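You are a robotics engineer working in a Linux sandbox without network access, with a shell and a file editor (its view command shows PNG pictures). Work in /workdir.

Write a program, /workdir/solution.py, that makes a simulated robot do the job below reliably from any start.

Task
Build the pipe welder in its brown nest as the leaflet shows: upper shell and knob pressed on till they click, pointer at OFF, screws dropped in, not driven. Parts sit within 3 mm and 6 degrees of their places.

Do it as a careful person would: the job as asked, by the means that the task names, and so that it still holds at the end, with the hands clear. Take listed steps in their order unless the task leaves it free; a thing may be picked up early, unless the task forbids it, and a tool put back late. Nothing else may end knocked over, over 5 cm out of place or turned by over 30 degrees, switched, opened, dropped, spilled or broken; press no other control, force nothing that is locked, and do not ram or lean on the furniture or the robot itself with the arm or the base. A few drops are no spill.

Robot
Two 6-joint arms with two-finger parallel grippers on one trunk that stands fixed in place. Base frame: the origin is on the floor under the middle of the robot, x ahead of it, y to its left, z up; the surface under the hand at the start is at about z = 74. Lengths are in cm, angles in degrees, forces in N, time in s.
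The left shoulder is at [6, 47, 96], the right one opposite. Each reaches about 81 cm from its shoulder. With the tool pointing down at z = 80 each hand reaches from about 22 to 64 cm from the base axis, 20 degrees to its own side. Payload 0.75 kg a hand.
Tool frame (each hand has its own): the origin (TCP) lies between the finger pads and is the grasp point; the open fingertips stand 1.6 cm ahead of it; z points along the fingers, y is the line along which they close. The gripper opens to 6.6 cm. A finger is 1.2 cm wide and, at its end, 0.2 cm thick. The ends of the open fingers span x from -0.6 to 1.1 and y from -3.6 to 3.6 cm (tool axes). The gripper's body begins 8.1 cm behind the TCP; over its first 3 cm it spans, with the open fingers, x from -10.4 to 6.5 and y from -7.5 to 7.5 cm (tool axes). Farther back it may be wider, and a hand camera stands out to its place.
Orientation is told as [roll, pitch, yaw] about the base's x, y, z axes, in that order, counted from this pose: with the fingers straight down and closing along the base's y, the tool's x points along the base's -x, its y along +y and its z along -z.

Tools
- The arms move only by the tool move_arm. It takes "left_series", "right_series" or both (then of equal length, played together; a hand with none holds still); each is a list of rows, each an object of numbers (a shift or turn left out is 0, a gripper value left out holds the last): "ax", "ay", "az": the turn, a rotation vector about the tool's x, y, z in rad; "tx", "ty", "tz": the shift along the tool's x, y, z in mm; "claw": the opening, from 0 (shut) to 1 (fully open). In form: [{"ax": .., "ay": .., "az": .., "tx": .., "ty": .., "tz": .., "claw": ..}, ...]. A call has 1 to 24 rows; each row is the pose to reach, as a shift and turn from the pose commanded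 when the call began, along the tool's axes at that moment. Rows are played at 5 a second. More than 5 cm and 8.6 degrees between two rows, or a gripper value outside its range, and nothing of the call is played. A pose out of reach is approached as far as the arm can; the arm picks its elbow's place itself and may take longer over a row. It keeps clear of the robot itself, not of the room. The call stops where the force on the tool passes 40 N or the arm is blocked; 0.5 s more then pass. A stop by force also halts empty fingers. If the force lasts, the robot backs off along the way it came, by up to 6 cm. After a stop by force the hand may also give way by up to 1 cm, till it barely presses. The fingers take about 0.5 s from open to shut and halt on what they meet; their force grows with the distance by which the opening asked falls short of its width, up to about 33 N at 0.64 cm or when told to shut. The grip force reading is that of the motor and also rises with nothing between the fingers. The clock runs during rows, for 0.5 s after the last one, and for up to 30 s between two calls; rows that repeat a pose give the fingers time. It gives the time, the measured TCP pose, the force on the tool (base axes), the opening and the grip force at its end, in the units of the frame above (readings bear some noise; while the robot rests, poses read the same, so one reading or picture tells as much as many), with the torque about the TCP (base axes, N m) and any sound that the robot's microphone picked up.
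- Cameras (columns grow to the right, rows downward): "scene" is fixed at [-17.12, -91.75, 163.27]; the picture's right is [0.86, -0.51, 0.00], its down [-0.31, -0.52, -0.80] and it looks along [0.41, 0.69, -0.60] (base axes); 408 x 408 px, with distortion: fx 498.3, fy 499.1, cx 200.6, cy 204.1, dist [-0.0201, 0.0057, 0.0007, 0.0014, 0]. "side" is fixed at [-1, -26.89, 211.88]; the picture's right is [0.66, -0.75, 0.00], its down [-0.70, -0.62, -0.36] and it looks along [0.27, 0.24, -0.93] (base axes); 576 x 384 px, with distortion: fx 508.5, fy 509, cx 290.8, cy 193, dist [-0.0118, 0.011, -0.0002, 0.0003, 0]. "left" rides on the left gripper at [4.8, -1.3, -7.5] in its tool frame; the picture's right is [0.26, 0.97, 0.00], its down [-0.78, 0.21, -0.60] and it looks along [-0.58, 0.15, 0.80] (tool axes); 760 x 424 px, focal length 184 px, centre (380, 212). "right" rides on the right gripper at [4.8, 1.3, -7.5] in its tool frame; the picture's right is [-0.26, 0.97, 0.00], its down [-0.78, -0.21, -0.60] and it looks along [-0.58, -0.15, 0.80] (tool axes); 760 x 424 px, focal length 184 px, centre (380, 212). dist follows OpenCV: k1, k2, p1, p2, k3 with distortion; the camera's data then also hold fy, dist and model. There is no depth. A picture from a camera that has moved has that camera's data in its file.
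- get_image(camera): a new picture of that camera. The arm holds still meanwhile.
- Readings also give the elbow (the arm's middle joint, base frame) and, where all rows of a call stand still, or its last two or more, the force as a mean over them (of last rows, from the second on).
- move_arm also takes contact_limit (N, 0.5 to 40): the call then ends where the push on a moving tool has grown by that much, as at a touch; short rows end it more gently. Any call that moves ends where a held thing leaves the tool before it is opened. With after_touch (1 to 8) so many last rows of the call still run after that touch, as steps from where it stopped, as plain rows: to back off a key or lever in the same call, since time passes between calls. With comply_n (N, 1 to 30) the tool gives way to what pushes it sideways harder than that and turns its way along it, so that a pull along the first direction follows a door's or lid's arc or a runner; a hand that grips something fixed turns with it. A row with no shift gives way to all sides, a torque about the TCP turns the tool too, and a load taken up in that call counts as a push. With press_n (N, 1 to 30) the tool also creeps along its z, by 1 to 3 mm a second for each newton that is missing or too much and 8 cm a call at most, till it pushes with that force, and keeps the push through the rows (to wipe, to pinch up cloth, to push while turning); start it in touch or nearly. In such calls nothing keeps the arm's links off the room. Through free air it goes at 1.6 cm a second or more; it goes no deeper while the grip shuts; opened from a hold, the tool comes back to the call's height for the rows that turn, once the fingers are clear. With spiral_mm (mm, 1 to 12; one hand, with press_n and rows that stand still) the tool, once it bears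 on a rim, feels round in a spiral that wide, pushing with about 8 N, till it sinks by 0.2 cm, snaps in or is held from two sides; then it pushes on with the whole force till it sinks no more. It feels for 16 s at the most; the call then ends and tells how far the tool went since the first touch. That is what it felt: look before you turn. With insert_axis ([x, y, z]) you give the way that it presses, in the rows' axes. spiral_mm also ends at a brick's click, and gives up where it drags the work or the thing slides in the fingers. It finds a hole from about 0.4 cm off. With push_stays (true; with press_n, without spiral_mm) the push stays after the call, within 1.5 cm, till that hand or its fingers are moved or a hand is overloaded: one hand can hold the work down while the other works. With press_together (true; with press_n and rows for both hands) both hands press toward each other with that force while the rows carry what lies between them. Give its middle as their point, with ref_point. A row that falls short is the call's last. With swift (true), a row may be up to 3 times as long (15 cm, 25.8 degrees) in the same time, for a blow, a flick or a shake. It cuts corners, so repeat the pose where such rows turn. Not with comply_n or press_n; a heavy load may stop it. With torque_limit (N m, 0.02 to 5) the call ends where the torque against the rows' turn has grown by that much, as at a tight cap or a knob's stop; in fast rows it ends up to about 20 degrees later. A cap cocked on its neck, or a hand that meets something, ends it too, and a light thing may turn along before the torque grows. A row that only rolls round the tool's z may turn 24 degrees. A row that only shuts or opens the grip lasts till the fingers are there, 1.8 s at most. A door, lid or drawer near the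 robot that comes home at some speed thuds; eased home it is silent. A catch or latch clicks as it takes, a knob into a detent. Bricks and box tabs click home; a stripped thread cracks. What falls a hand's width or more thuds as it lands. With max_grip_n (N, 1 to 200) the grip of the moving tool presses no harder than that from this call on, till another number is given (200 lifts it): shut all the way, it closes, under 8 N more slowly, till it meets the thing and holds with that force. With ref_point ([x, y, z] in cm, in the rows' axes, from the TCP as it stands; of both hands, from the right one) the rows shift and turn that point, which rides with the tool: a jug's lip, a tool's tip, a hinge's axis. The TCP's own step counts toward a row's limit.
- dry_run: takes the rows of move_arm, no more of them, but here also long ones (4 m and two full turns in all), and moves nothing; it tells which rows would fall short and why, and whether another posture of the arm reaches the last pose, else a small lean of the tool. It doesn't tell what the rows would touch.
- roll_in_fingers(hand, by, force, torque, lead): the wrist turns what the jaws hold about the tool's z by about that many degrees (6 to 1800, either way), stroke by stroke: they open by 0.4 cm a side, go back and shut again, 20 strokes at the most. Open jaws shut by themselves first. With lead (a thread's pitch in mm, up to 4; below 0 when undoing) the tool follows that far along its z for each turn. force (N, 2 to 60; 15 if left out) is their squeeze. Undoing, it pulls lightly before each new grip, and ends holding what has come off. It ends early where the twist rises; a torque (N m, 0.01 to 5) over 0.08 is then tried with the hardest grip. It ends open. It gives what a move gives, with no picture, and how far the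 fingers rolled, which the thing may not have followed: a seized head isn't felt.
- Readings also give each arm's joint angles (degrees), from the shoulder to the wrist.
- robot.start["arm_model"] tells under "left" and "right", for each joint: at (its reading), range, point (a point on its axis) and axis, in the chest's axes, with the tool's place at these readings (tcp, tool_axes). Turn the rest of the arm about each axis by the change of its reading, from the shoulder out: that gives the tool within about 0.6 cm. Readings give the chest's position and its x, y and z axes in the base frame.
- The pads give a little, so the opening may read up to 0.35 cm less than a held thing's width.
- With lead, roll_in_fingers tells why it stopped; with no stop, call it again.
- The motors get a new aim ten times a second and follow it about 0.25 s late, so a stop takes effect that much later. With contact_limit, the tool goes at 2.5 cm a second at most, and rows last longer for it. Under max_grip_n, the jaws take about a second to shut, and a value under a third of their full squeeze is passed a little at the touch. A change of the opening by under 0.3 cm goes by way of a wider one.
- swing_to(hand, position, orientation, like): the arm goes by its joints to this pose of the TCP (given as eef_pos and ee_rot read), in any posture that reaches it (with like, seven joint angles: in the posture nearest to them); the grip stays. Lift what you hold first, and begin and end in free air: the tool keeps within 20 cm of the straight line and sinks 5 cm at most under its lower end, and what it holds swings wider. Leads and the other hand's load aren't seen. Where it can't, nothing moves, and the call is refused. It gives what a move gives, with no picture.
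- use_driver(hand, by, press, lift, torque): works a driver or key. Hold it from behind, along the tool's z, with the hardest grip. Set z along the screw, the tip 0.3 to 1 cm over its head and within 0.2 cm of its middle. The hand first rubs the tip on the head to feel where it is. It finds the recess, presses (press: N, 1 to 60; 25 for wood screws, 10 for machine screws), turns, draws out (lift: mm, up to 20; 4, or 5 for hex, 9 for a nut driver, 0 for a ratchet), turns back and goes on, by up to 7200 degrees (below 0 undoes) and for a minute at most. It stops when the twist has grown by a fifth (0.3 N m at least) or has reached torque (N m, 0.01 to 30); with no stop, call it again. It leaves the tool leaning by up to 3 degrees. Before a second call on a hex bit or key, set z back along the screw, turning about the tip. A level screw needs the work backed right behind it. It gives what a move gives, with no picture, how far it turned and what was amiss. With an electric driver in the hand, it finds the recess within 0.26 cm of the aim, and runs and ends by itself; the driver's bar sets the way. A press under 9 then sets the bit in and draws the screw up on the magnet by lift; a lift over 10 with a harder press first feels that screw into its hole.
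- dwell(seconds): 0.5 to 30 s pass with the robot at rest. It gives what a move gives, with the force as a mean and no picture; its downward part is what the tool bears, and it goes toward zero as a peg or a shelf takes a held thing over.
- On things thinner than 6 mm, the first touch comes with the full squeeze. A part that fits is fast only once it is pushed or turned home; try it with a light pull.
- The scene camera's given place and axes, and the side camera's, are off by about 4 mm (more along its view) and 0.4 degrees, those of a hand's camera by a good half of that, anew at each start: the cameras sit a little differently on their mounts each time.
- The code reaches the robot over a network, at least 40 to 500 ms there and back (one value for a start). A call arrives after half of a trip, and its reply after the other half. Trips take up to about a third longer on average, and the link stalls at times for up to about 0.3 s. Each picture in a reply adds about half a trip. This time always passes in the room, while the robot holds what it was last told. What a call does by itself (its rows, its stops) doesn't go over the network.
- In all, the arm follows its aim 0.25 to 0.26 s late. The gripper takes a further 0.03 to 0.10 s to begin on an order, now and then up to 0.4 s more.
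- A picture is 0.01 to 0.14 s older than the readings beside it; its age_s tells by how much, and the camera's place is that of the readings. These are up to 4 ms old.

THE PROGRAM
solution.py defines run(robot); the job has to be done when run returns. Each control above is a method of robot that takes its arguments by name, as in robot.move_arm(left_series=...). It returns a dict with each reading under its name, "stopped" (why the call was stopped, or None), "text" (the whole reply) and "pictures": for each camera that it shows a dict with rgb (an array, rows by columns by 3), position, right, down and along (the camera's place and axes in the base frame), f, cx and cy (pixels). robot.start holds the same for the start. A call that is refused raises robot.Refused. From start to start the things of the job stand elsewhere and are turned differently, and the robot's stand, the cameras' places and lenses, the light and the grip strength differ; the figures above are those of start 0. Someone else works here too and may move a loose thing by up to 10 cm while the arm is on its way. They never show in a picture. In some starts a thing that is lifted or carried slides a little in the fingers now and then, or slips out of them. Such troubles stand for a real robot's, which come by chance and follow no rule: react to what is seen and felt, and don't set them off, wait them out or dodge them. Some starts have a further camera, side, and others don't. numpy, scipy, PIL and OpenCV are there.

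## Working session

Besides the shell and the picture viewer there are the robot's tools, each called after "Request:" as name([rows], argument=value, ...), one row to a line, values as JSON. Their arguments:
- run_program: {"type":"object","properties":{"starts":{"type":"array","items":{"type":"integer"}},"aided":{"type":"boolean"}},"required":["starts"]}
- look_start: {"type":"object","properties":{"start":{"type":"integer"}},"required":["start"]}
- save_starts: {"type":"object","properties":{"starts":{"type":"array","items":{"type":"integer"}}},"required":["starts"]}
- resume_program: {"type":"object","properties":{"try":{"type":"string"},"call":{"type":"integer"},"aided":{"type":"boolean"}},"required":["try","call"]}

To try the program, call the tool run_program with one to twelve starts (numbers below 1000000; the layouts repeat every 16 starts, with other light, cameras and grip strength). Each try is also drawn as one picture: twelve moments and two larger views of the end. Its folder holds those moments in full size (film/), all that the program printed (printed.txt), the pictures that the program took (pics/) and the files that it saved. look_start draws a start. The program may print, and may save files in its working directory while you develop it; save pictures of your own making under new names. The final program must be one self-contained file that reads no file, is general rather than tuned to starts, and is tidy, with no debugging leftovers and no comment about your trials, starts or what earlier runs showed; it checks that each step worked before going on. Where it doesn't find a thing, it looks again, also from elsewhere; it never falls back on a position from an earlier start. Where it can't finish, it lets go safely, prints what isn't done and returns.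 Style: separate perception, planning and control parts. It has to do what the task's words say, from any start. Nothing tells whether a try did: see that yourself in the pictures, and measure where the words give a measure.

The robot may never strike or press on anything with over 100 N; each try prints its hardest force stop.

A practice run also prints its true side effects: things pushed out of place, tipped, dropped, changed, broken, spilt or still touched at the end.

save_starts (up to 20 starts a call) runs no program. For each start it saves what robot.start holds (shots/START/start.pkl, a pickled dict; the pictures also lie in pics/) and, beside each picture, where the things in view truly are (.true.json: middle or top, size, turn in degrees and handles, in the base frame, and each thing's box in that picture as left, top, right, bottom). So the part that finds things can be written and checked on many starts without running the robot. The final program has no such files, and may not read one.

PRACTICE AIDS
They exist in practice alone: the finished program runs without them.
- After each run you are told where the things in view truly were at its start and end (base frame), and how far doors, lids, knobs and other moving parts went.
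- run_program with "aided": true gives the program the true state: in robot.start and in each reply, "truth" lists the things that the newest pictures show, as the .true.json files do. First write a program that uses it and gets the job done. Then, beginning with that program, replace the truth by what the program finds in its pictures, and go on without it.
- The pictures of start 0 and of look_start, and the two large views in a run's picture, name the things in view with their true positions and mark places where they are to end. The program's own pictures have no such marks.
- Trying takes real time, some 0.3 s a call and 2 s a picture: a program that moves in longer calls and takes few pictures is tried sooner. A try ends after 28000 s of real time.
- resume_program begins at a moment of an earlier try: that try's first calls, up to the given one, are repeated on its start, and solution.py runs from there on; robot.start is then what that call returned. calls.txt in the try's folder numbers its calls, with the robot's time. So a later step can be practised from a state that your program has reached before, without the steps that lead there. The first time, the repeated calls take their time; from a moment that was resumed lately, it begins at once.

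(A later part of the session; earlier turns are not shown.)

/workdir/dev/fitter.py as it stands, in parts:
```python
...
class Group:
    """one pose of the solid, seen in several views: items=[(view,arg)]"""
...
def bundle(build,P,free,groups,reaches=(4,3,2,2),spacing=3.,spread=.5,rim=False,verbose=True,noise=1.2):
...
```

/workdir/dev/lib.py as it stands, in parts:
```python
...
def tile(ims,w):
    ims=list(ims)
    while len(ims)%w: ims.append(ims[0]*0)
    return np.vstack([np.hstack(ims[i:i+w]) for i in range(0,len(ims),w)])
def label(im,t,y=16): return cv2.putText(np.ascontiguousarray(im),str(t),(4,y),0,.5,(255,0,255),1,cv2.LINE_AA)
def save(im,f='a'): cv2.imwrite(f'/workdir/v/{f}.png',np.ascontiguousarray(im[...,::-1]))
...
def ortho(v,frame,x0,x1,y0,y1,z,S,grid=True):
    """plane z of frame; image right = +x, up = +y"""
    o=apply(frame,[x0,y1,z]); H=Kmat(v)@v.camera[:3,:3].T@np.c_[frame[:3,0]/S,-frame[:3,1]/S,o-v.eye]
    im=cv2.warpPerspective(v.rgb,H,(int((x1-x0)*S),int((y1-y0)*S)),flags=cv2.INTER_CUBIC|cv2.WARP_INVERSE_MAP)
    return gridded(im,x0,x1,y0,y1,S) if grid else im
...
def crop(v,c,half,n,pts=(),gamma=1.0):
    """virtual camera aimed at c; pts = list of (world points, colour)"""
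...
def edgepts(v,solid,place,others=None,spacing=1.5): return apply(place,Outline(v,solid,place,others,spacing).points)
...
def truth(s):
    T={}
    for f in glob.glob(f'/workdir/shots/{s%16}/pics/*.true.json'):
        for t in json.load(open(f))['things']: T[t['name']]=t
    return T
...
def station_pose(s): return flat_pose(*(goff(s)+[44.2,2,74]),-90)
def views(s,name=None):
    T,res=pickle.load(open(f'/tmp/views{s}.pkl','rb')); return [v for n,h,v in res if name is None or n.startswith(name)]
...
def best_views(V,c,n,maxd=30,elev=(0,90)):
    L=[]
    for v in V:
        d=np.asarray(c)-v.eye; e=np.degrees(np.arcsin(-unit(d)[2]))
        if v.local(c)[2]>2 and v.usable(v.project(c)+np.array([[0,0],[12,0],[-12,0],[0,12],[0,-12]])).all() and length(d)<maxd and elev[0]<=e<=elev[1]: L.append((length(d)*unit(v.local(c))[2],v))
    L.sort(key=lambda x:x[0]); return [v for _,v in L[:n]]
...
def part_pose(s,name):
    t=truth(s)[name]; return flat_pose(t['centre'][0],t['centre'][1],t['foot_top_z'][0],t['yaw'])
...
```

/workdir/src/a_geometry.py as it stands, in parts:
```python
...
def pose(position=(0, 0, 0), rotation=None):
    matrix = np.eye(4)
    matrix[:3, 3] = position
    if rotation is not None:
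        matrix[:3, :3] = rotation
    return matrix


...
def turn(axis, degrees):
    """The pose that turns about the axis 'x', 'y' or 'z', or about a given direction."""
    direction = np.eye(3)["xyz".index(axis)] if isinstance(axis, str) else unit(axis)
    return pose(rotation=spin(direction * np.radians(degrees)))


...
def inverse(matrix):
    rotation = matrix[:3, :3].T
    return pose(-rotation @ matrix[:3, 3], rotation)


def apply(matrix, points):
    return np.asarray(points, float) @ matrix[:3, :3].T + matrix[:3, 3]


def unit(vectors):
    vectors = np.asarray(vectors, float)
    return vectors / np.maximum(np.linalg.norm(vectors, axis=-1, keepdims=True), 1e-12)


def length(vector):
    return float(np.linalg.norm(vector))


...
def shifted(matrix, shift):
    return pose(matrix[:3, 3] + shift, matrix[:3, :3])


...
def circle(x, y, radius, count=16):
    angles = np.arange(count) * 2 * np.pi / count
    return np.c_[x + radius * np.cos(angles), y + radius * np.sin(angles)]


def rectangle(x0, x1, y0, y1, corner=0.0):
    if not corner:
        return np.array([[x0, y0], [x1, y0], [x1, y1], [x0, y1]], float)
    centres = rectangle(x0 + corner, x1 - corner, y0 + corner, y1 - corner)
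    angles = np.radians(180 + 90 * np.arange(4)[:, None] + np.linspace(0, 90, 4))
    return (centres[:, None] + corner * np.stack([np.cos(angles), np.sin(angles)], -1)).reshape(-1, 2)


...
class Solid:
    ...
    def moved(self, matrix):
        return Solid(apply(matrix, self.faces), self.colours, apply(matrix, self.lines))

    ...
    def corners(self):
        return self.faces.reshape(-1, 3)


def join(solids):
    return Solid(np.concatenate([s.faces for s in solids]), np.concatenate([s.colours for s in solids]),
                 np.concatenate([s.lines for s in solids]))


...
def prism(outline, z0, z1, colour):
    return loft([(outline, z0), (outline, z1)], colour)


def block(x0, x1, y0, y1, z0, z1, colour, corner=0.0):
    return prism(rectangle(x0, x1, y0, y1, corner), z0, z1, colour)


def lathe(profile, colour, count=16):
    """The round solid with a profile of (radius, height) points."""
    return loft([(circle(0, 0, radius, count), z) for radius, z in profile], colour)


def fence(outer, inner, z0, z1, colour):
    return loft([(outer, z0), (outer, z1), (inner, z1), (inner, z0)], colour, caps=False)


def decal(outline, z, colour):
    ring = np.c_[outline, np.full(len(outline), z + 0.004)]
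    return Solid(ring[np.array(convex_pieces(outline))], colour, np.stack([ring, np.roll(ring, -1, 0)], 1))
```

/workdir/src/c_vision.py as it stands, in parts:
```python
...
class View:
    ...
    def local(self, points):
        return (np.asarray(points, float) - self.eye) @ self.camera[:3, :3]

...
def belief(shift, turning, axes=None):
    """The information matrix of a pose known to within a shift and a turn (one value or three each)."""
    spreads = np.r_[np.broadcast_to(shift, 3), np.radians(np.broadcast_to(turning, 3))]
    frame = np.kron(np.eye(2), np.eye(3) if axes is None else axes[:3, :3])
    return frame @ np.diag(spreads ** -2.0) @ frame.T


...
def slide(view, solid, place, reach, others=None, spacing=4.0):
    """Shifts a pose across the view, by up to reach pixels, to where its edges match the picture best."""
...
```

View /workdir/v/leaflet.png

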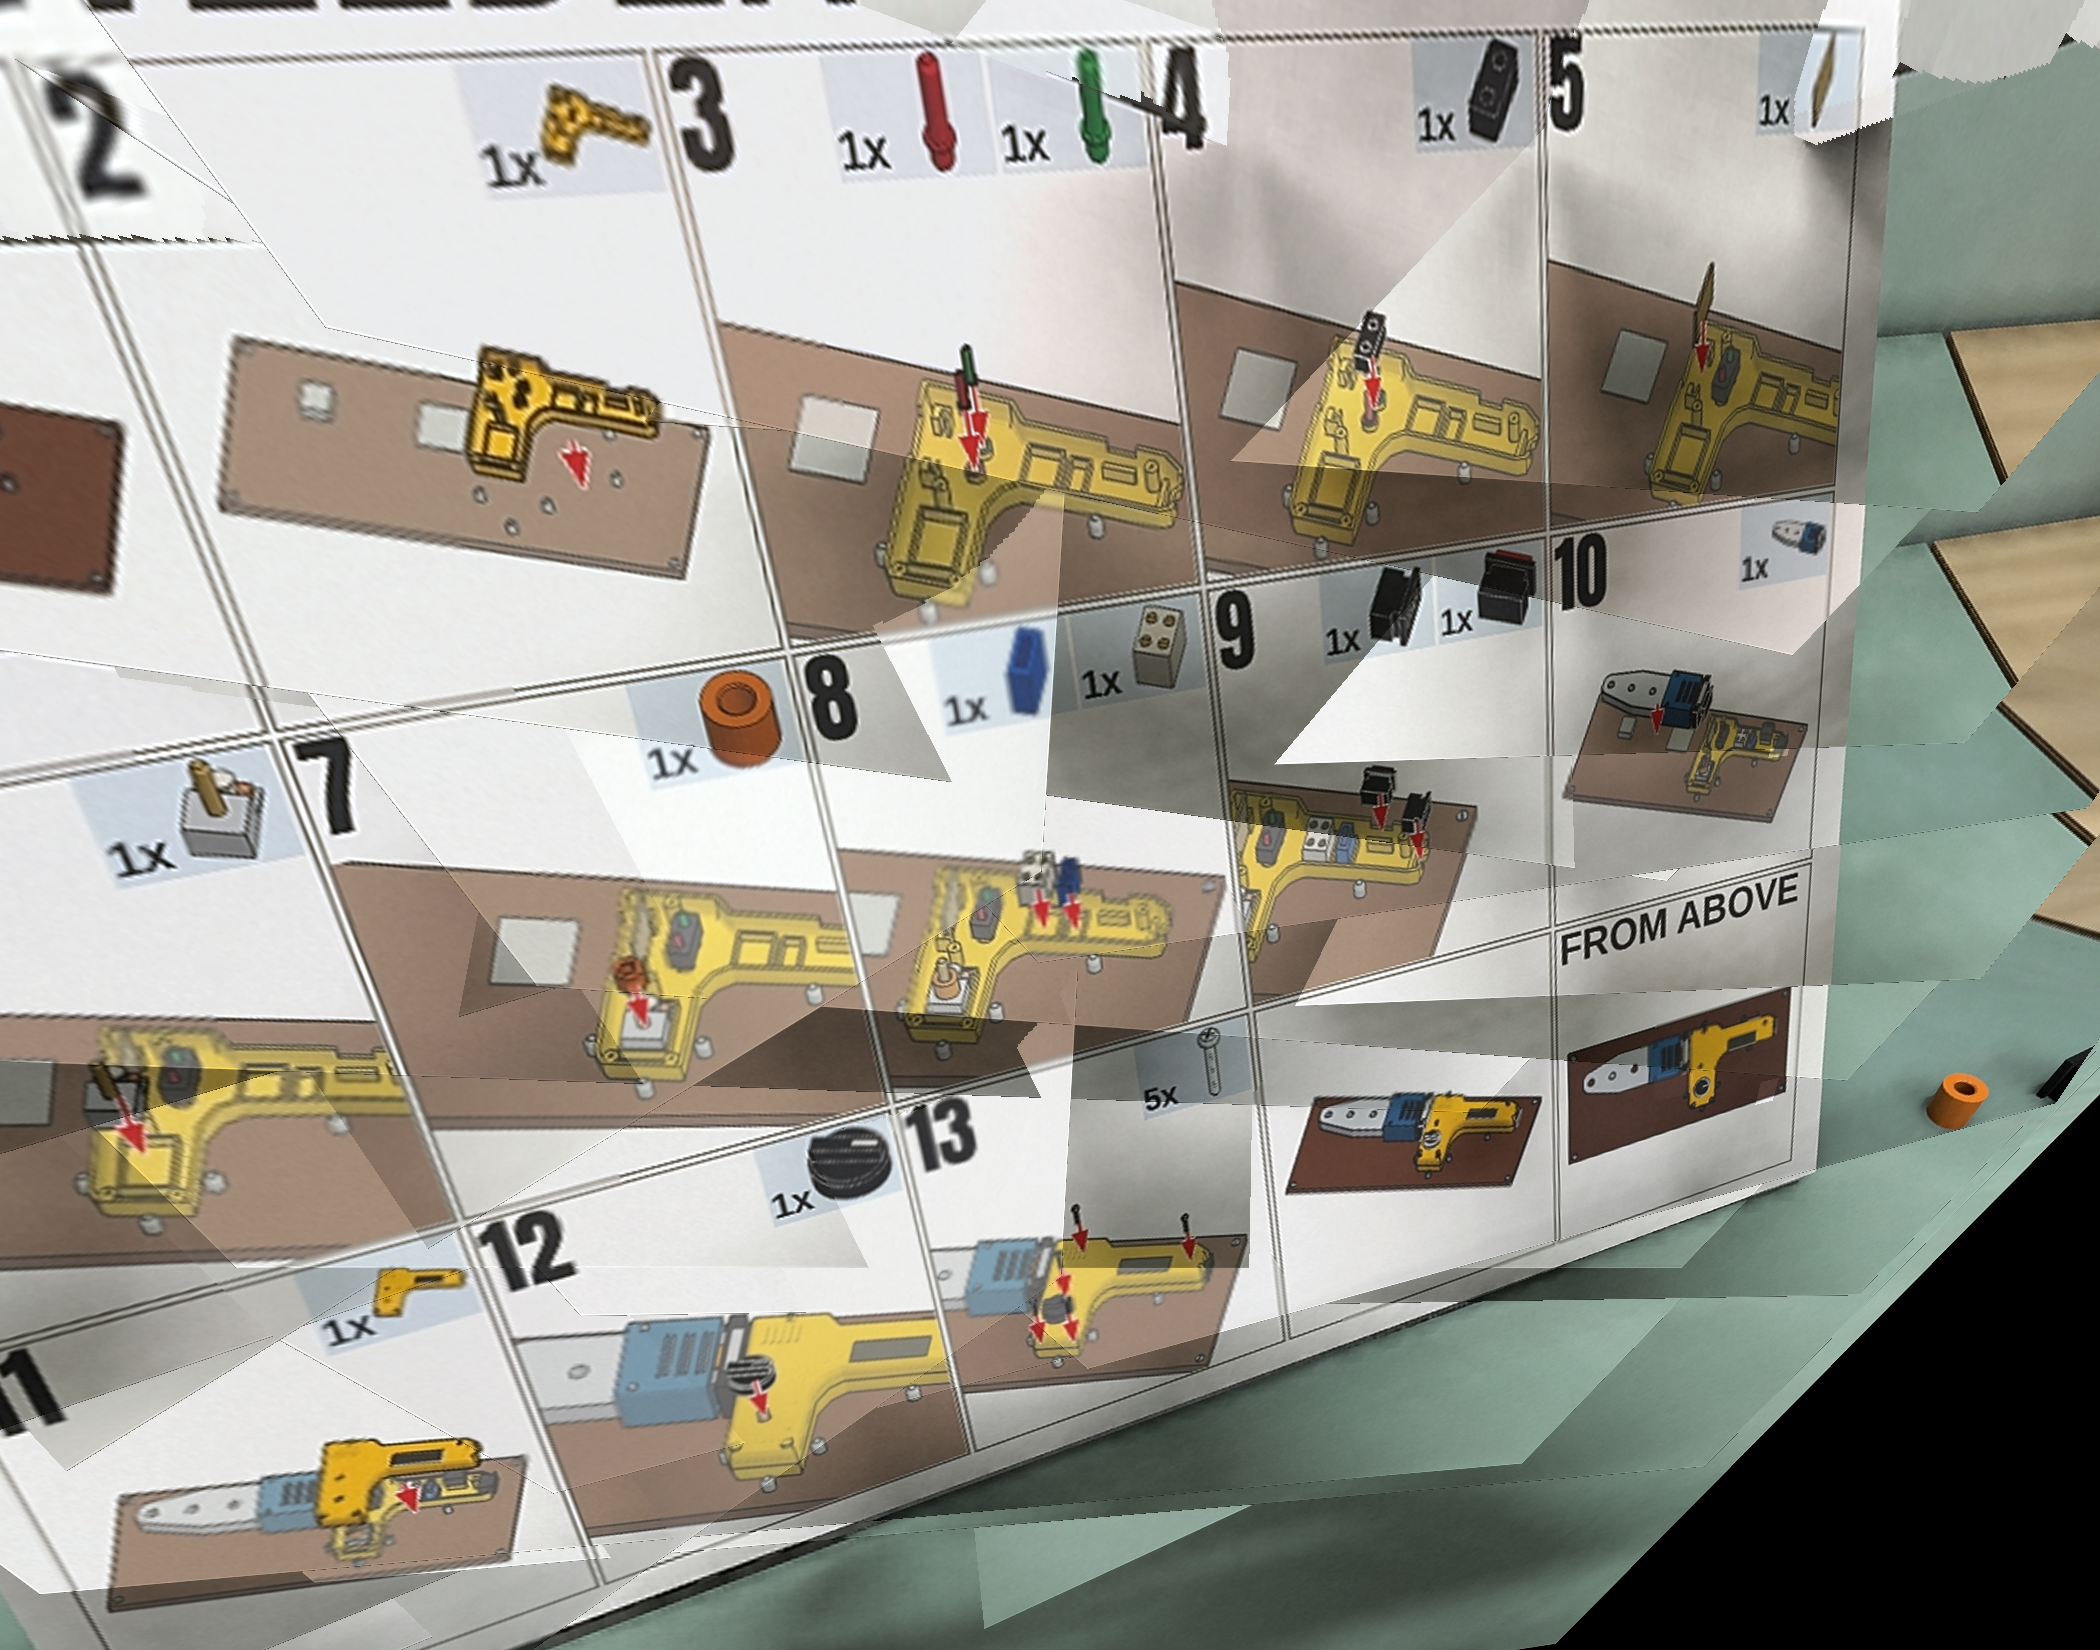

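```bash
cd /workdir/dev; cat > crops.py <<'E'
from lib import *
def crops(name,half,n=6,size=300,starts=(3,4,9),gamma=.7,maxd=14):
    L=[]
    for s in starts:
        t=truth(s).get(name)
        if t is None: continue
        c=np.array(t['centre'])
        for v in best_views(views(s),c,40,maxd):
            d=inverse(part_pose(s,name))[:3,:3]@unit(v.eye-c); L.append((length(v.eye-c)*unit(v.local(c))[2],s,v,c,d))
    L.sort(key=lambda x:x[0]); P=[L[0]]
    while len(P)<min(n,len(L)): P.append(max(L,key=lambda x:min(length(x[4]-p[4]) for p in P)/x[0]))
    ims=[label(crop(v,c,half,size,gamma=gamma),'%s s%d az%d el%d'%(name[:8],s,np.degrees(np.arctan2(d[1],d[0])),np.degrees(np.arcsin(d[2])))) for D,s,v,c,d in P]
    return ims+[ims[0]*0]*(n-len(ims))
if __name__=='__main__':
    save(tile(sum([crops(n,h) for n,h in [('lamp keeper',1.8),('shaft bush',1.4),('dial thermostat',2.8),('terminal block',1.9),('blue capacitor',1.7)]],[]),6),'a')
    save(tile(sum([crops(n,h) for n,h in [('rocker switch',1.8),('mains inlet',1.8),('pointer knob',2),('red indicator',2.3),('mica shield',2.8)]],[]),6),'b')
E
python crops.py
```

```text
(no output)
```

View /workdir/v/a.png

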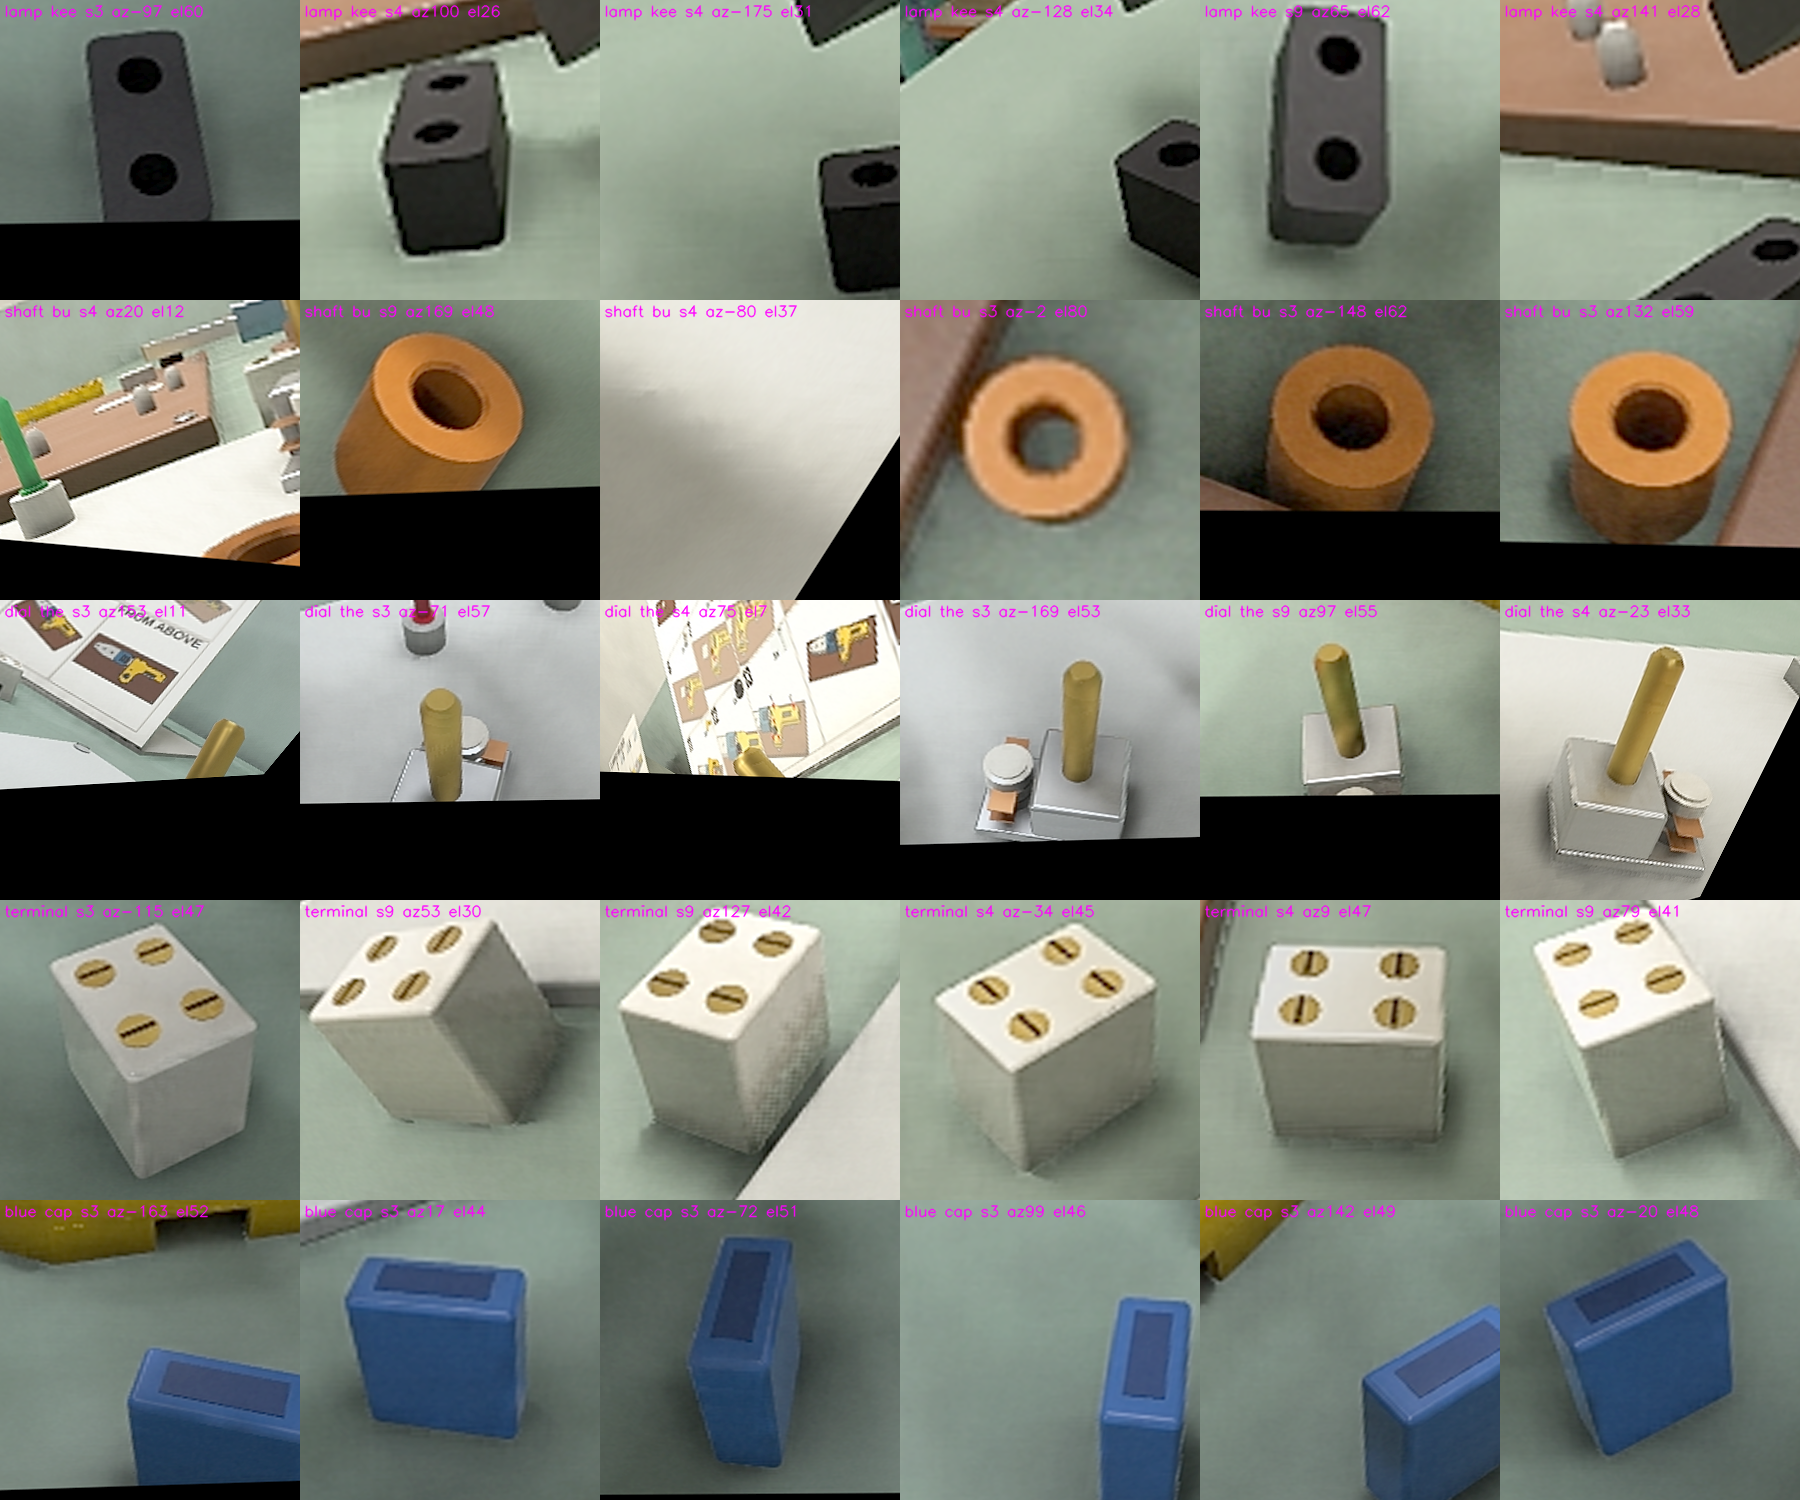

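View /workdir/v/b.png

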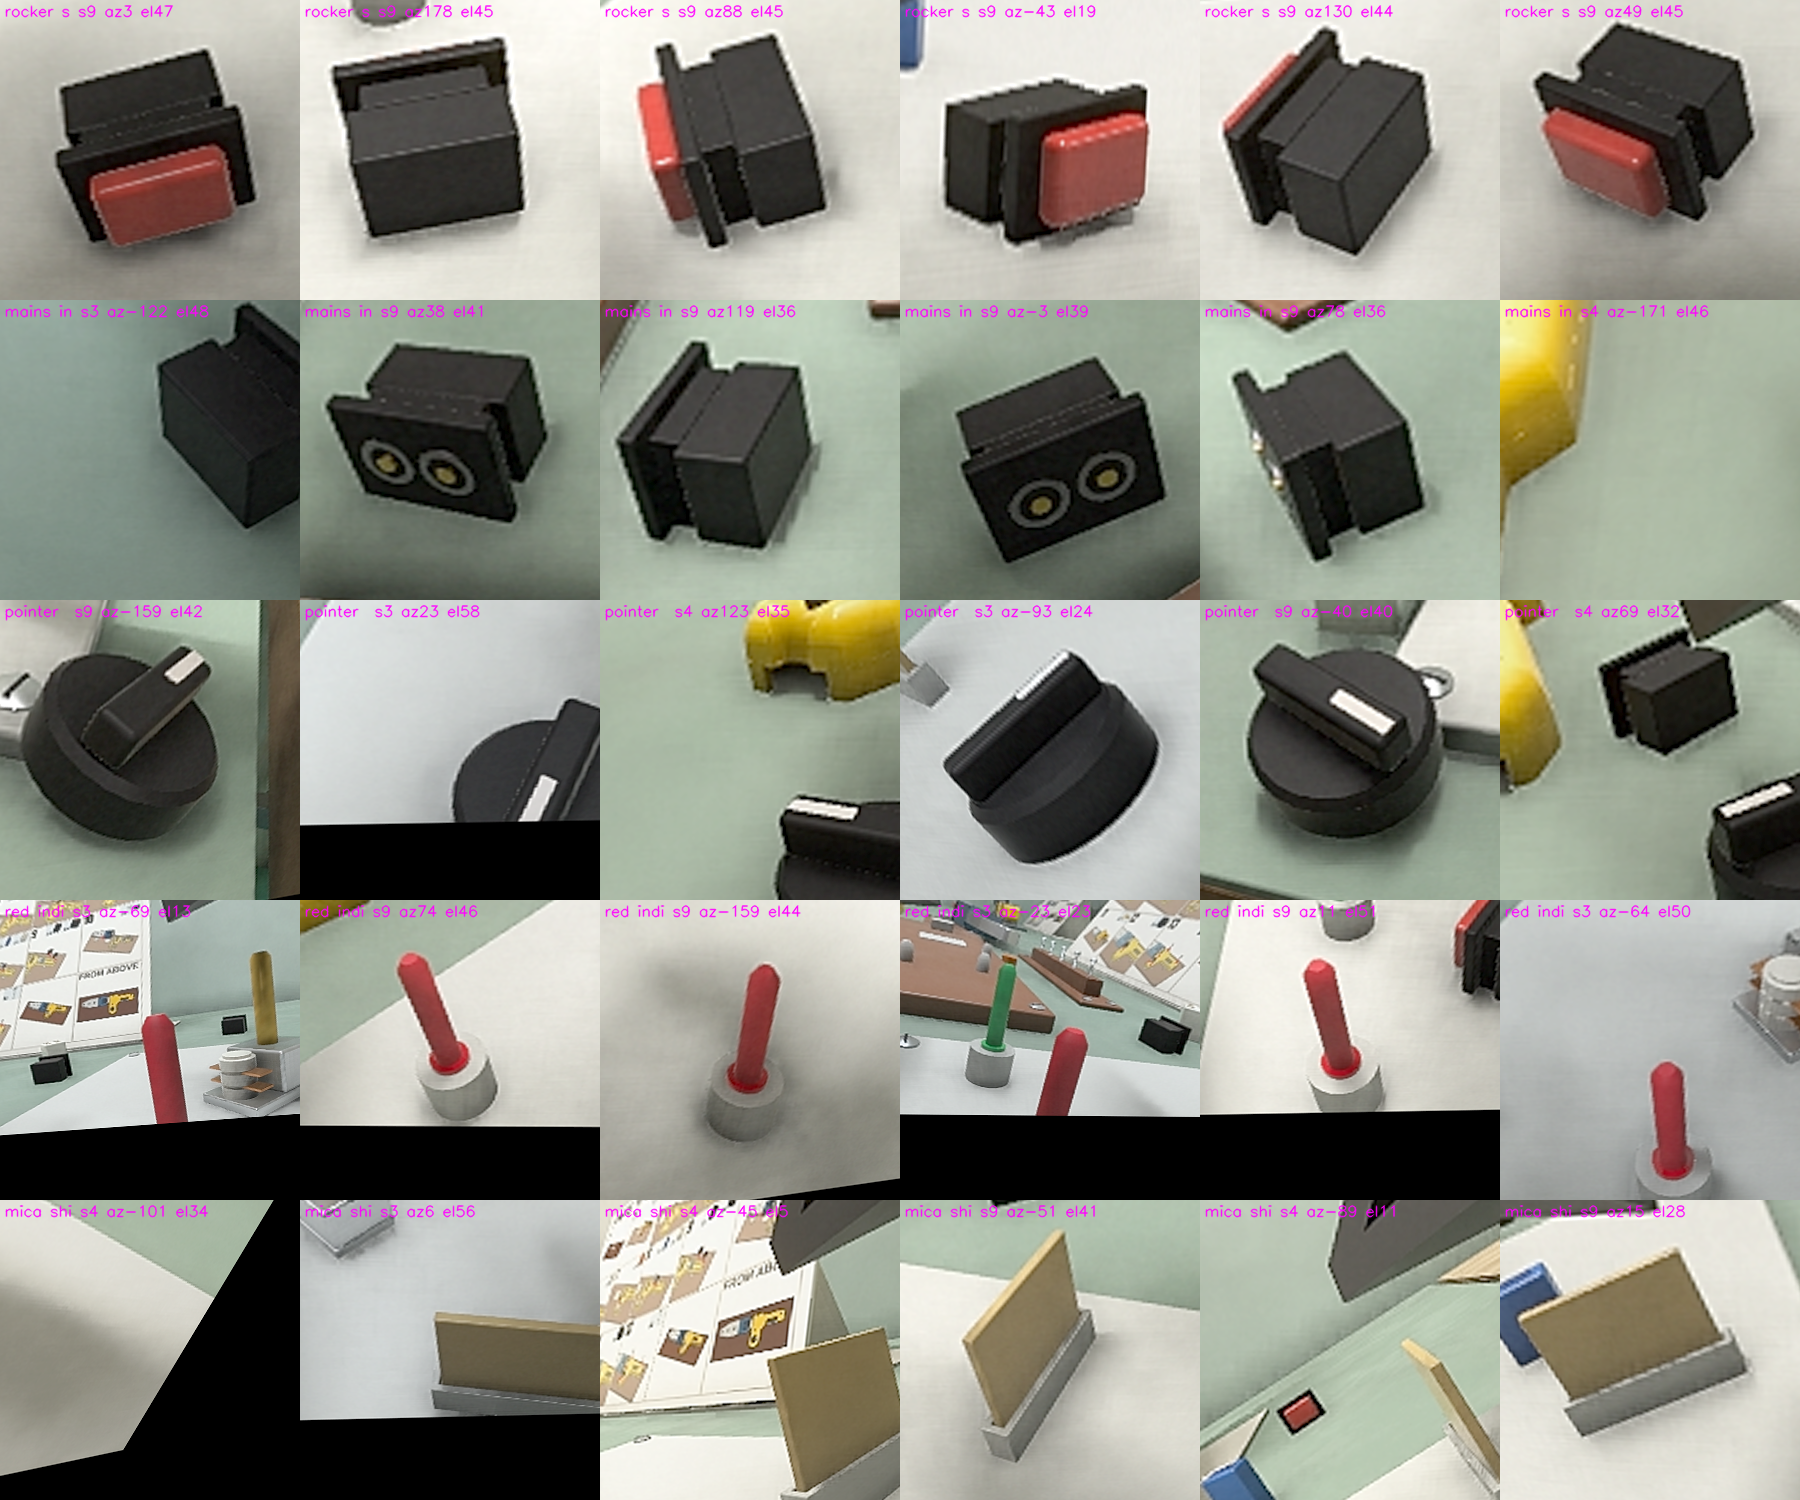

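```bash
cd /workdir/dev; cat > f_small.py <<'E'
from fitter import *
DK=(52,50,52); VD=(12,12,12)
def soft(x0,x1,y0,y1,z0,z1,c,r):
    e=rectangle(x0,x1,y0,y1); o=np.array([(x0+r,y0),(x1-r,y0),(x1,y0+r),(x1,y1-r),(x1-r,y1),(x0+r,y1),(x0,y1-r),(x0,y0+r)])
    return prism(o,z0,z1,c)
def side(S,x): return S.moved(pose((x,0,0))@turn('y',90))
M={}
M['lamp keeper']=(dict(a=.6,b=1.3,h=1.2,c=.15,hy=.665,hr=.27),lambda P,_:join([block(-P['a'],P['a'],-P['b'],P['b'],0,P['h'],DK,P['c'])]+[decal(circle(0,s*P['hy'],P['hr'],12),P['h'],VD) for s in(-1,1)]),1.8)
M['shaft bush']=(dict(r=.7,h=1.2,hr=.35),lambda P,_:fence(circle(0,0,P['r'],20),circle(0,0,P['hr'],20),0,P['h'],ORANGE),1.4)
M['terminal block']=(dict(a=.8,b=1.1,h=2.,sx=.38,sy=.55,r=.22),lambda P,_:join([block(-P['a'],P['a'],-P['b'],P['b'],0,P['h'],WHITE)]+[decal(circle(u*P['sx'],s*P['sy'],P['r'],10),P['h'],BRASS) for s in(-1,1) for u in(-1,1)]),1.9)
M['blue capacitor']=(dict(a=.4,b=.9,h=2.,la=.22,lb=.62),lambda P,_:block(-P['a'],P['a'],-P['b'],P['b'],0,P['h'],BLUE)+decal(rectangle(-P['la'],P['la'],-P['lb'],P['lb']),P['h'],(35,52,110)),1.7)
def thermo(P,_):
    S=[block(-P['a'],P['a'],-P['b'],P['b'],0,P['p'],STEEL),block(-P['bx'],P['bx'],P['by0'],P['by1'],P['p'],P['bz'],STEEL),
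       lathe([(P['sr'],P['bz']),(P['sr'],P['h']-P['ch']),(P['st'],P['h'])],BRASS,12).at(0,P['sy']),lathe([(P['wr'],P['p']),(P['wr'],P['wz'])],WHITE,12).at(0,P['wy'])]
    return join(S+[block(-P['cx'],P['cx'],P['wy']-P['cy'],P['wy']+P['cy'],P[k]-.04,P[k],(200,125,75)) for k in('c0','c1')])
M['dial thermostat']=(dict(a=1,b=1.5,p=.2,bx=.9,by0=-1.4,by1=.3,bz=1.5,sr=.3,h=4.2,ch=.2,st=.18,sy=-.55,wr=.48,wz=1.5,wy=.9,cx=.95,cy=.25,c0=.65,c1=1.1),thermo,2.8)
def neck(P,c=.8): return [block(P['x0'],P['x1'],-P['b'],P['b'],c-P['bh'],c+P['bh'],DK),block(P['x1'],P['x2'],-P['n'],P['n'],c-P['nh'],c+P['nh'],DK),block(P['x2'],P['x3'],-P['f'],P['f'],c-P['fh'],c+P['fh'],DK)]
M['rocker switch']=(dict(x0=-.95,x1=-.1,x2=.35,x3=.55,x4=.95,b=.9,bh=.6,n=.75,nh=.6,f=1.05,fh=.8,r=.75,rh=.5),lambda P,_:join(neck(P)+[block(P['x3'],P['x4'],-P['r'],P['r'],.8-P['rh'],.8+P['rh'],(205,55,50))]),1.8)
M['mains inlet']=(dict(x0=-.75,x1=.1,x2=.55,x3=.75,b=.9,bh=.6,n=.75,nh=.6,f=1.05,fh=.8,py=.43,pr=.36,pi=.27,pp=.13),lambda P,_:join(neck(P)+[side(decal(circle(-.8,s*P['py'],P[k],12),.004*i,c),P['x3']) for s in(-1,1) for i,(k,c) in enumerate([('pr',(130,130,130)),('pi',DK),('pp',BRASS)])]),1.8)
M['pointer knob']=(dict(r=1.3,r1=1.28,z1=.8,r2=1.15,z2=.95,a=1.15,b=.28,h=1.6,m0=.3,m1=1.1,mw=.12),lambda P,_:lathe([(P['r'],0),(P['r1'],P['z1']),(P['r2'],P['z2'])],DK,24)+block(-P['a'],P['a'],-P['b'],P['b'],P['z2'],P['h'],DK)+decal(rectangle(P['m0'],P['m1'],-P['mw'],P['mw']),P['h'],WHITE),2)
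def ind(c): return lambda P,_:lathe([(P['cr'],P['hz']),(P['cr'],P['cz']),(P['r'],P['cz']),(P['r'],P['h']-P['ch']),(P['rt'],P['h'])],c,12)+lathe([(P['hr'],-.2),(P['hr'],P['hz'])],(205,205,202),16)
M['red indicator']=(dict(cr=.35,cz=.75,r=.24,h=2.9,ch=.2,rt=.12,hr=.6,hz=.6),ind(RED),2.3)
M['mica shield']=(dict(a=.09,b=1.6,h=2.8,ha=.28,hb=1.8,hz=.6),lambda P,_:block(-P['a'],P['a'],-P['b'],P['b'],P['hz'],P['h'],(185,160,100))+block(-P['ha'],P['ha'],-P['hb'],P['hb'],0,P['hz'],(170,170,170)),2.8)
def groups(name,S):
    G=[]
    for s in(3,4,9):
        t=truth(s)[name]; c=np.array(t['centre']); p0=part_pose(s,name); gr=(BENCH_TOP+STATION).moved(station_pose(s))
        if t['tilt']>12: continue
        V=[v for v in best_views(views(s),c,14,13,(15,90))]
        if name[:4] in('rock','main'): p0=p0@pose((0,0,.8))@turn('y',-t['tilt'])@pose((0,0,-.83))
        F=[]
        for v in V:
            f=Fit(v,S,slide(v,S,p0,8,gr,2.)[0],belief([.2,.2,.15],[1,1,2]),gr,(4,3,2),1.5,p0)
            if f.support>.45 and f.count>40: F.append((v,f))
        print(name,s,'tilt',t['tilt'],len(F),'/',len(V),np.round([f.support for v,f in F],2))
        for v,f in F:
            g=Group(f.place,belief(.08 if v.off<.1 else .2,[.7,.7,1.5]) ,[(v,None)],gr); g.expected=p0; g.s=s; G.append(g)
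    return G
if __name__=='__main__':
    out=[];R={}
    for name,(P,b,half) in M.items():
        if len(sys.argv)>1 and name[:4] not in sys.argv[1:]: continue
        G=groups(name,b(P,None))
        P=bundle(b,P,list(P),G,(4,3,2,2),1.,spread=.12); R[name]=P; S=b(P,None); c=(0,0,S.corners()[:,2].max()/2)
        G.sort(key=lambda g:-g.count); G=G[:12]
        out+=[crop(g.items[0][0],apply(g.place,c),half,300,[(edgepts(g.items[0][0],S,g.place,g.others,2.),(255,0,0))],.7) for g in [G[i] for i in np.linspace(0,len(G)-1,6).astype(int)]]
    pickle.dump(R,open('small.pkl','wb')); save(tile(out[:30],6),'a')
    if out[30:]: save(tile(out[30:],6),'b')
E
time python f_small.py | grep -v '^reach [43]'
```

```text
lamp keeper 3 tilt 0 2 / 2 [0.85 0.86]
lamp keeper 4 tilt 0 2 / 6 [0.79 0.79]
lamp keeper 9 tilt 0 1 / 1 [0.83]
reach 2 n 1261 support 0.893 rms 0.096
reach 2 n 1264 support 0.891 rms 0.097
a=0.599 b=1.298 h=1.183(0.02) c=0.209(0.02) hy=0.670 hr=0.266
shaft bush 3 tilt 0 5 / 5 [0.55 0.73 0.61 0.81 0.73]
shaft bush 4 tilt 0 0 / 3 []
shaft bush 9 tilt 0 4 / 4 [0.58 0.74 0.8  0.81]
reach 2 n 2152 support 0.712 rms 0.255
reach 2 n 2168 support 0.708 rms 0.260
r=0.704 h=1.190 hr=0.336
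terminal block 3 tilt 0 1 / 2 [0.51]
terminal block 4 tilt 0 4 / 4 [0.59 0.59 0.62 0.61]
terminal block 9 tilt 0 3 / 5 [0.53 0.51 0.59]
reach 2 n 3340 support 0.553 rms 0.338
reach 2 n 3319 support 0.556 rms 0.336
a=0.781 b=1.088 h=1.961 sx=0.398 sy=0.545 r=0.233
blue capacitor 3 tilt 0 4 / 11 [0.51 0.49 0.62 0.61]
blue capacitor 4 tilt 0 2 / 2 [0.65 0.49]
blue capacitor 9 tilt 0 5 / 7 [0.51 0.71 0.7  0.58 0.61]
reach 2 n 3125 support 0.716 rms 0.224
reach 2 n 3124 support 0.715 rms 0.226
a=0.376 b=0.881 h=1.937 la=0.200 lb=0.606
dial thermostat 3 tilt 0 4 / 13 [0.47 0.5  0.47 0.46]
dial thermostat 4 tilt 0 1 / 7 [0.51]
dial thermostat 9 tilt 0 0 / 5 []
reach 2 n 2995 support 0.621 rms 0.286
reach 2 n 2985 support 0.620 rms 0.283
a=0.976 b=1.464 p=0.261(0.02) bx=0.933 by0=-1.373 by1=0.245 bz=1.438(0.02) sr=0.304 h=4.222(0.03) ch=0.182(0.02) st=0.205 sy=-0.496(0.01) wr=0.506 wz=1.403(0.02) wy=0.906 cx=0.907 cy=0.252 c0=0.696(0.02) c1=1.086(0.02)
rocker switch 3 tilt 0 0 / 0 []
rocker switch 4 tilt 0 0 / 0 []
rocker switch 9 tilt 0 6 / 10 [0.52 0.68 0.47 0.52 0.47 0.45]
reach 2 n 3091 support 0.674 rms 0.228
reach 2 n 3086 support 0.672 rms 0.230
x0=-0.826(0.04) x1=0.013(0.04) x2=0.413(0.04) x3=0.632(0.04) x4=0.954(0.04) b=0.932 bh=0.639 n=0.744 nh=0.657 f=1.022 fh=0.863 r=0.738 rh=0.604
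mains inlet 3 tilt 0 0 / 1 []
mains inlet 4 tilt 0 0 / 5 []
mains inlet 9 tilt 0 3 / 6 [0.62 0.49 0.46]
reach 2 n 1399 support 0.643 rms 0.245
reach 2 n 1437 support 0.655 rms 0.252
x0=-0.712(0.05) x1=0.113(0.05) x2=0.708(0.05) x3=0.717(0.05) b=0.932 bh=0.613 n=0.752(0.01) nh=0.639(0.01) f=1.035 fh=0.815 py=0.404 pr=0.357 pi=0.251 pp=0.118
pointer knob 3 tilt 0 0 / 9 []
pointer knob 4 tilt 0 0 / 4 []Traceback (most recent call last):
  File "/workdir/dev/f_small.py", line 44, in <module>
    P=bundle(b,P,list(P),G,(4,3,2,2),1.,spread=.12); R[name]=P; S=b(P,None); c=(0,0,S.corners()[:,2].max()/2)
  File "/workdir/dev/fitter.py", line 38, in bundle
    W=np.concatenate(W);M=np.concatenate(M)
ValueError: need at least one array to concatenate

real	0m3.853s
user	0m3.370s
sys	0m0.485s
```

```bash
cd /workdir/dev; python - <<'E'
import re
s=open('f_small.py').read()
s=s.replace("if t['tilt']>12: continue","if t['tilt']>12 and name[:4]!='poin': continue")
s=s.replace("""            if f.support>.45 and f.count>40: F.append((v,f))""","""            if f.support<.45:
                c=[]
                for dx,dy,yw in itertools.product((-1.2,0,1.2),(-1.2,0,1.2),(-25,0,25)):
                    p1=shifted(p0,[dx,dy,0])@turn('z',yw); c.append(slide(v,S,p1,22,gr,3.))
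                c.sort(key=lambda x:-x[1]); f=max((Fit(v,S,p,belief([1,1,.15],[8,8,15]),gr,(8,6,4,3,2),1.5,pose(np.r_[p[:2,3],p0[2,3]],p[:3,:3])) for p,_ in c[:5]),key=lambda f:f.support); f.far=1
            if f.support>.45 and f.count>40: F.append((v,f))""")
s=s.replace("g.expected=p0;","g.expected=pose(np.r_[f.place[:2,3],p0[2,3]],f.place[:3,:3]) if hasattr(f,'far') else p0; g.prior=belief([1,1,.1],5) if hasattr(f,'far') else g.prior;")
open('f_small.py','w').write(s)
E
time python f_small.py | grep -v '^reach'
```

```text
lamp keeper 3 tilt 0 2 / 2 [0.85 0.86]
lamp keeper 4 tilt 0 4 / 6 [0.59 0.79 0.73 0.79]
lamp keeper 9 tilt 0 1 / 1 [0.83]
a=0.602 b=1.301 h=1.175(0.02) c=0.210(0.01) hy=0.672 hr=0.267
shaft bush 3 tilt 0 5 / 5 [0.55 0.73 0.61 0.81 0.73]
shaft bush 4 tilt 0 2 / 3 [0.64 0.73]
shaft bush 9 tilt 0 4 / 4 [0.58 0.74 0.8  0.81]
r=0.700 h=1.186 hr=0.334
terminal block 3 tilt 0 2 / 2 [0.51 0.57]
terminal block 4 tilt 0 4 / 4 [0.59 0.59 0.62 0.61]
terminal block 9 tilt 0 5 / 5 [0.53 0.51 0.55 0.51 0.59]
a=0.786 b=1.091 h=2.000 sx=0.400 sy=0.547 r=0.234
blue capacitor 3 tilt 0 6 / 11 [0.46 0.51 0.61 0.49 0.62 0.61]
blue capacitor 4 tilt 0 2 / 2 [0.65 0.49]
blue capacitor 9 tilt 0 6 / 7 [0.67 0.51 0.71 0.7  0.58 0.61]
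a=0.377 b=0.879 h=1.930 la=0.201 lb=0.611
dial thermostat 3 tilt 0 4 / 13 [0.47 0.5  0.47 0.46]
dial thermostat 4 tilt 0 1 / 7 [0.51]
dial thermostat 9 tilt 0 3 / 5 [0.49 0.46 0.48]
a=0.990 b=1.477 p=0.267(0.01) bx=0.959 by0=-1.442 by1=0.246 bz=1.449(0.02) sr=0.302 h=4.194(0.02) ch=0.171(0.02) st=0.204 sy=-0.481 wr=0.514 wz=1.389(0.02) wy=0.917 cx=0.922 cy=0.255 c0=0.675(0.02) c1=1.075(0.02)
rocker switch 3 tilt 0 0 / 0 []
rocker switch 4 tilt 0 0 / 0 []
rocker switch 9 tilt 0 9 / 10 [0.52 0.68 0.47 0.52 0.53 0.47 0.45 0.46 0.48]
x0=-0.840(0.04) x1=0.007(0.04) x2=0.400(0.04) x3=0.628(0.04) x4=0.963(0.04) b=0.937 bh=0.642 n=0.745 nh=0.663 f=1.026 fh=0.867 r=0.733 rh=0.602
mains inlet 3 tilt 0 0 / 1 []
mains inlet 4 tilt 0 0 / 5 []
mains inlet 9 tilt 0 3 / 6 [0.62 0.49 0.46]
x0=-0.712(0.05) x1=0.113(0.05) x2=0.708(0.05) x3=0.717(0.05) b=0.932 bh=0.613 n=0.752(0.01) nh=0.639(0.01) f=1.035 fh=0.815 py=0.404 pr=0.357 pi=0.251 pp=0.118
pointer knob 3 tilt 0 0 / 9 []
pointer knob 4 tilt 0 0 / 4 []
pointer knob 9 tilt 18 1 / 6 [0.46]
r=1.379(0.04) r1=1.415(0.02) z1=0.908(0.03) r2=1.285(0.02) z2=1.075(0.03) a=1.241(0.02) b=0.334 h=1.732(0.04) m0=0.297(0.03) m1=1.265(0.05) mw=0.116
red indicator 3 tilt 0 7 / 8 [0.62 0.47 0.53 0.51 0.54 0.58 0.6 ]Traceback (most recent call last):
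  File "/workdir/dev/f_small.py", line 48, in <module>
    G=groups(name,b(P,None))
  File "/workdir/dev/f_small.py", line 27, in groups
    t=truth(s)[name]; c=np.array(t['centre']); p0=part_pose(s,name); gr=(BENCH_TOP+STATION).moved(station_pose(s))
      ~~~~~~~~^^^^^^
KeyError: 'red indicator'

real	0m18.620s
user	0m18.176s
sys	0m0.444s
```

```bash
cd /workdir/dev; python - <<'E'
from lib import *
ims=[]
for s in(3,4):
    F=part_pose(s,'pointer knob'); V=views(s,'pointer'); print(truth(s)['pointer knob'])
    for v in V[:4]: ims.append(ortho(v,F,-4,4,-4,4,1.6,45))
save(tile(ims,4))
E
```

```text
{'name': 'pointer knob', 'centre': [44.6, -27.6, 75.4], 'size': [2.6, 2.6, 1.6], 'yaw': -97.0, 'tilt': 0, 'foot_top_z': [74.6, 76.2]}
{'name': 'pointer knob', 'centre': [41.1, -42.7, 74.8], 'size': [2.6, 2.6, 1.6], 'yaw': -174.0, 'tilt': 0, 'foot_top_z': [74.0, 75.6], 'box': [111, 104, 134, 120]}
```

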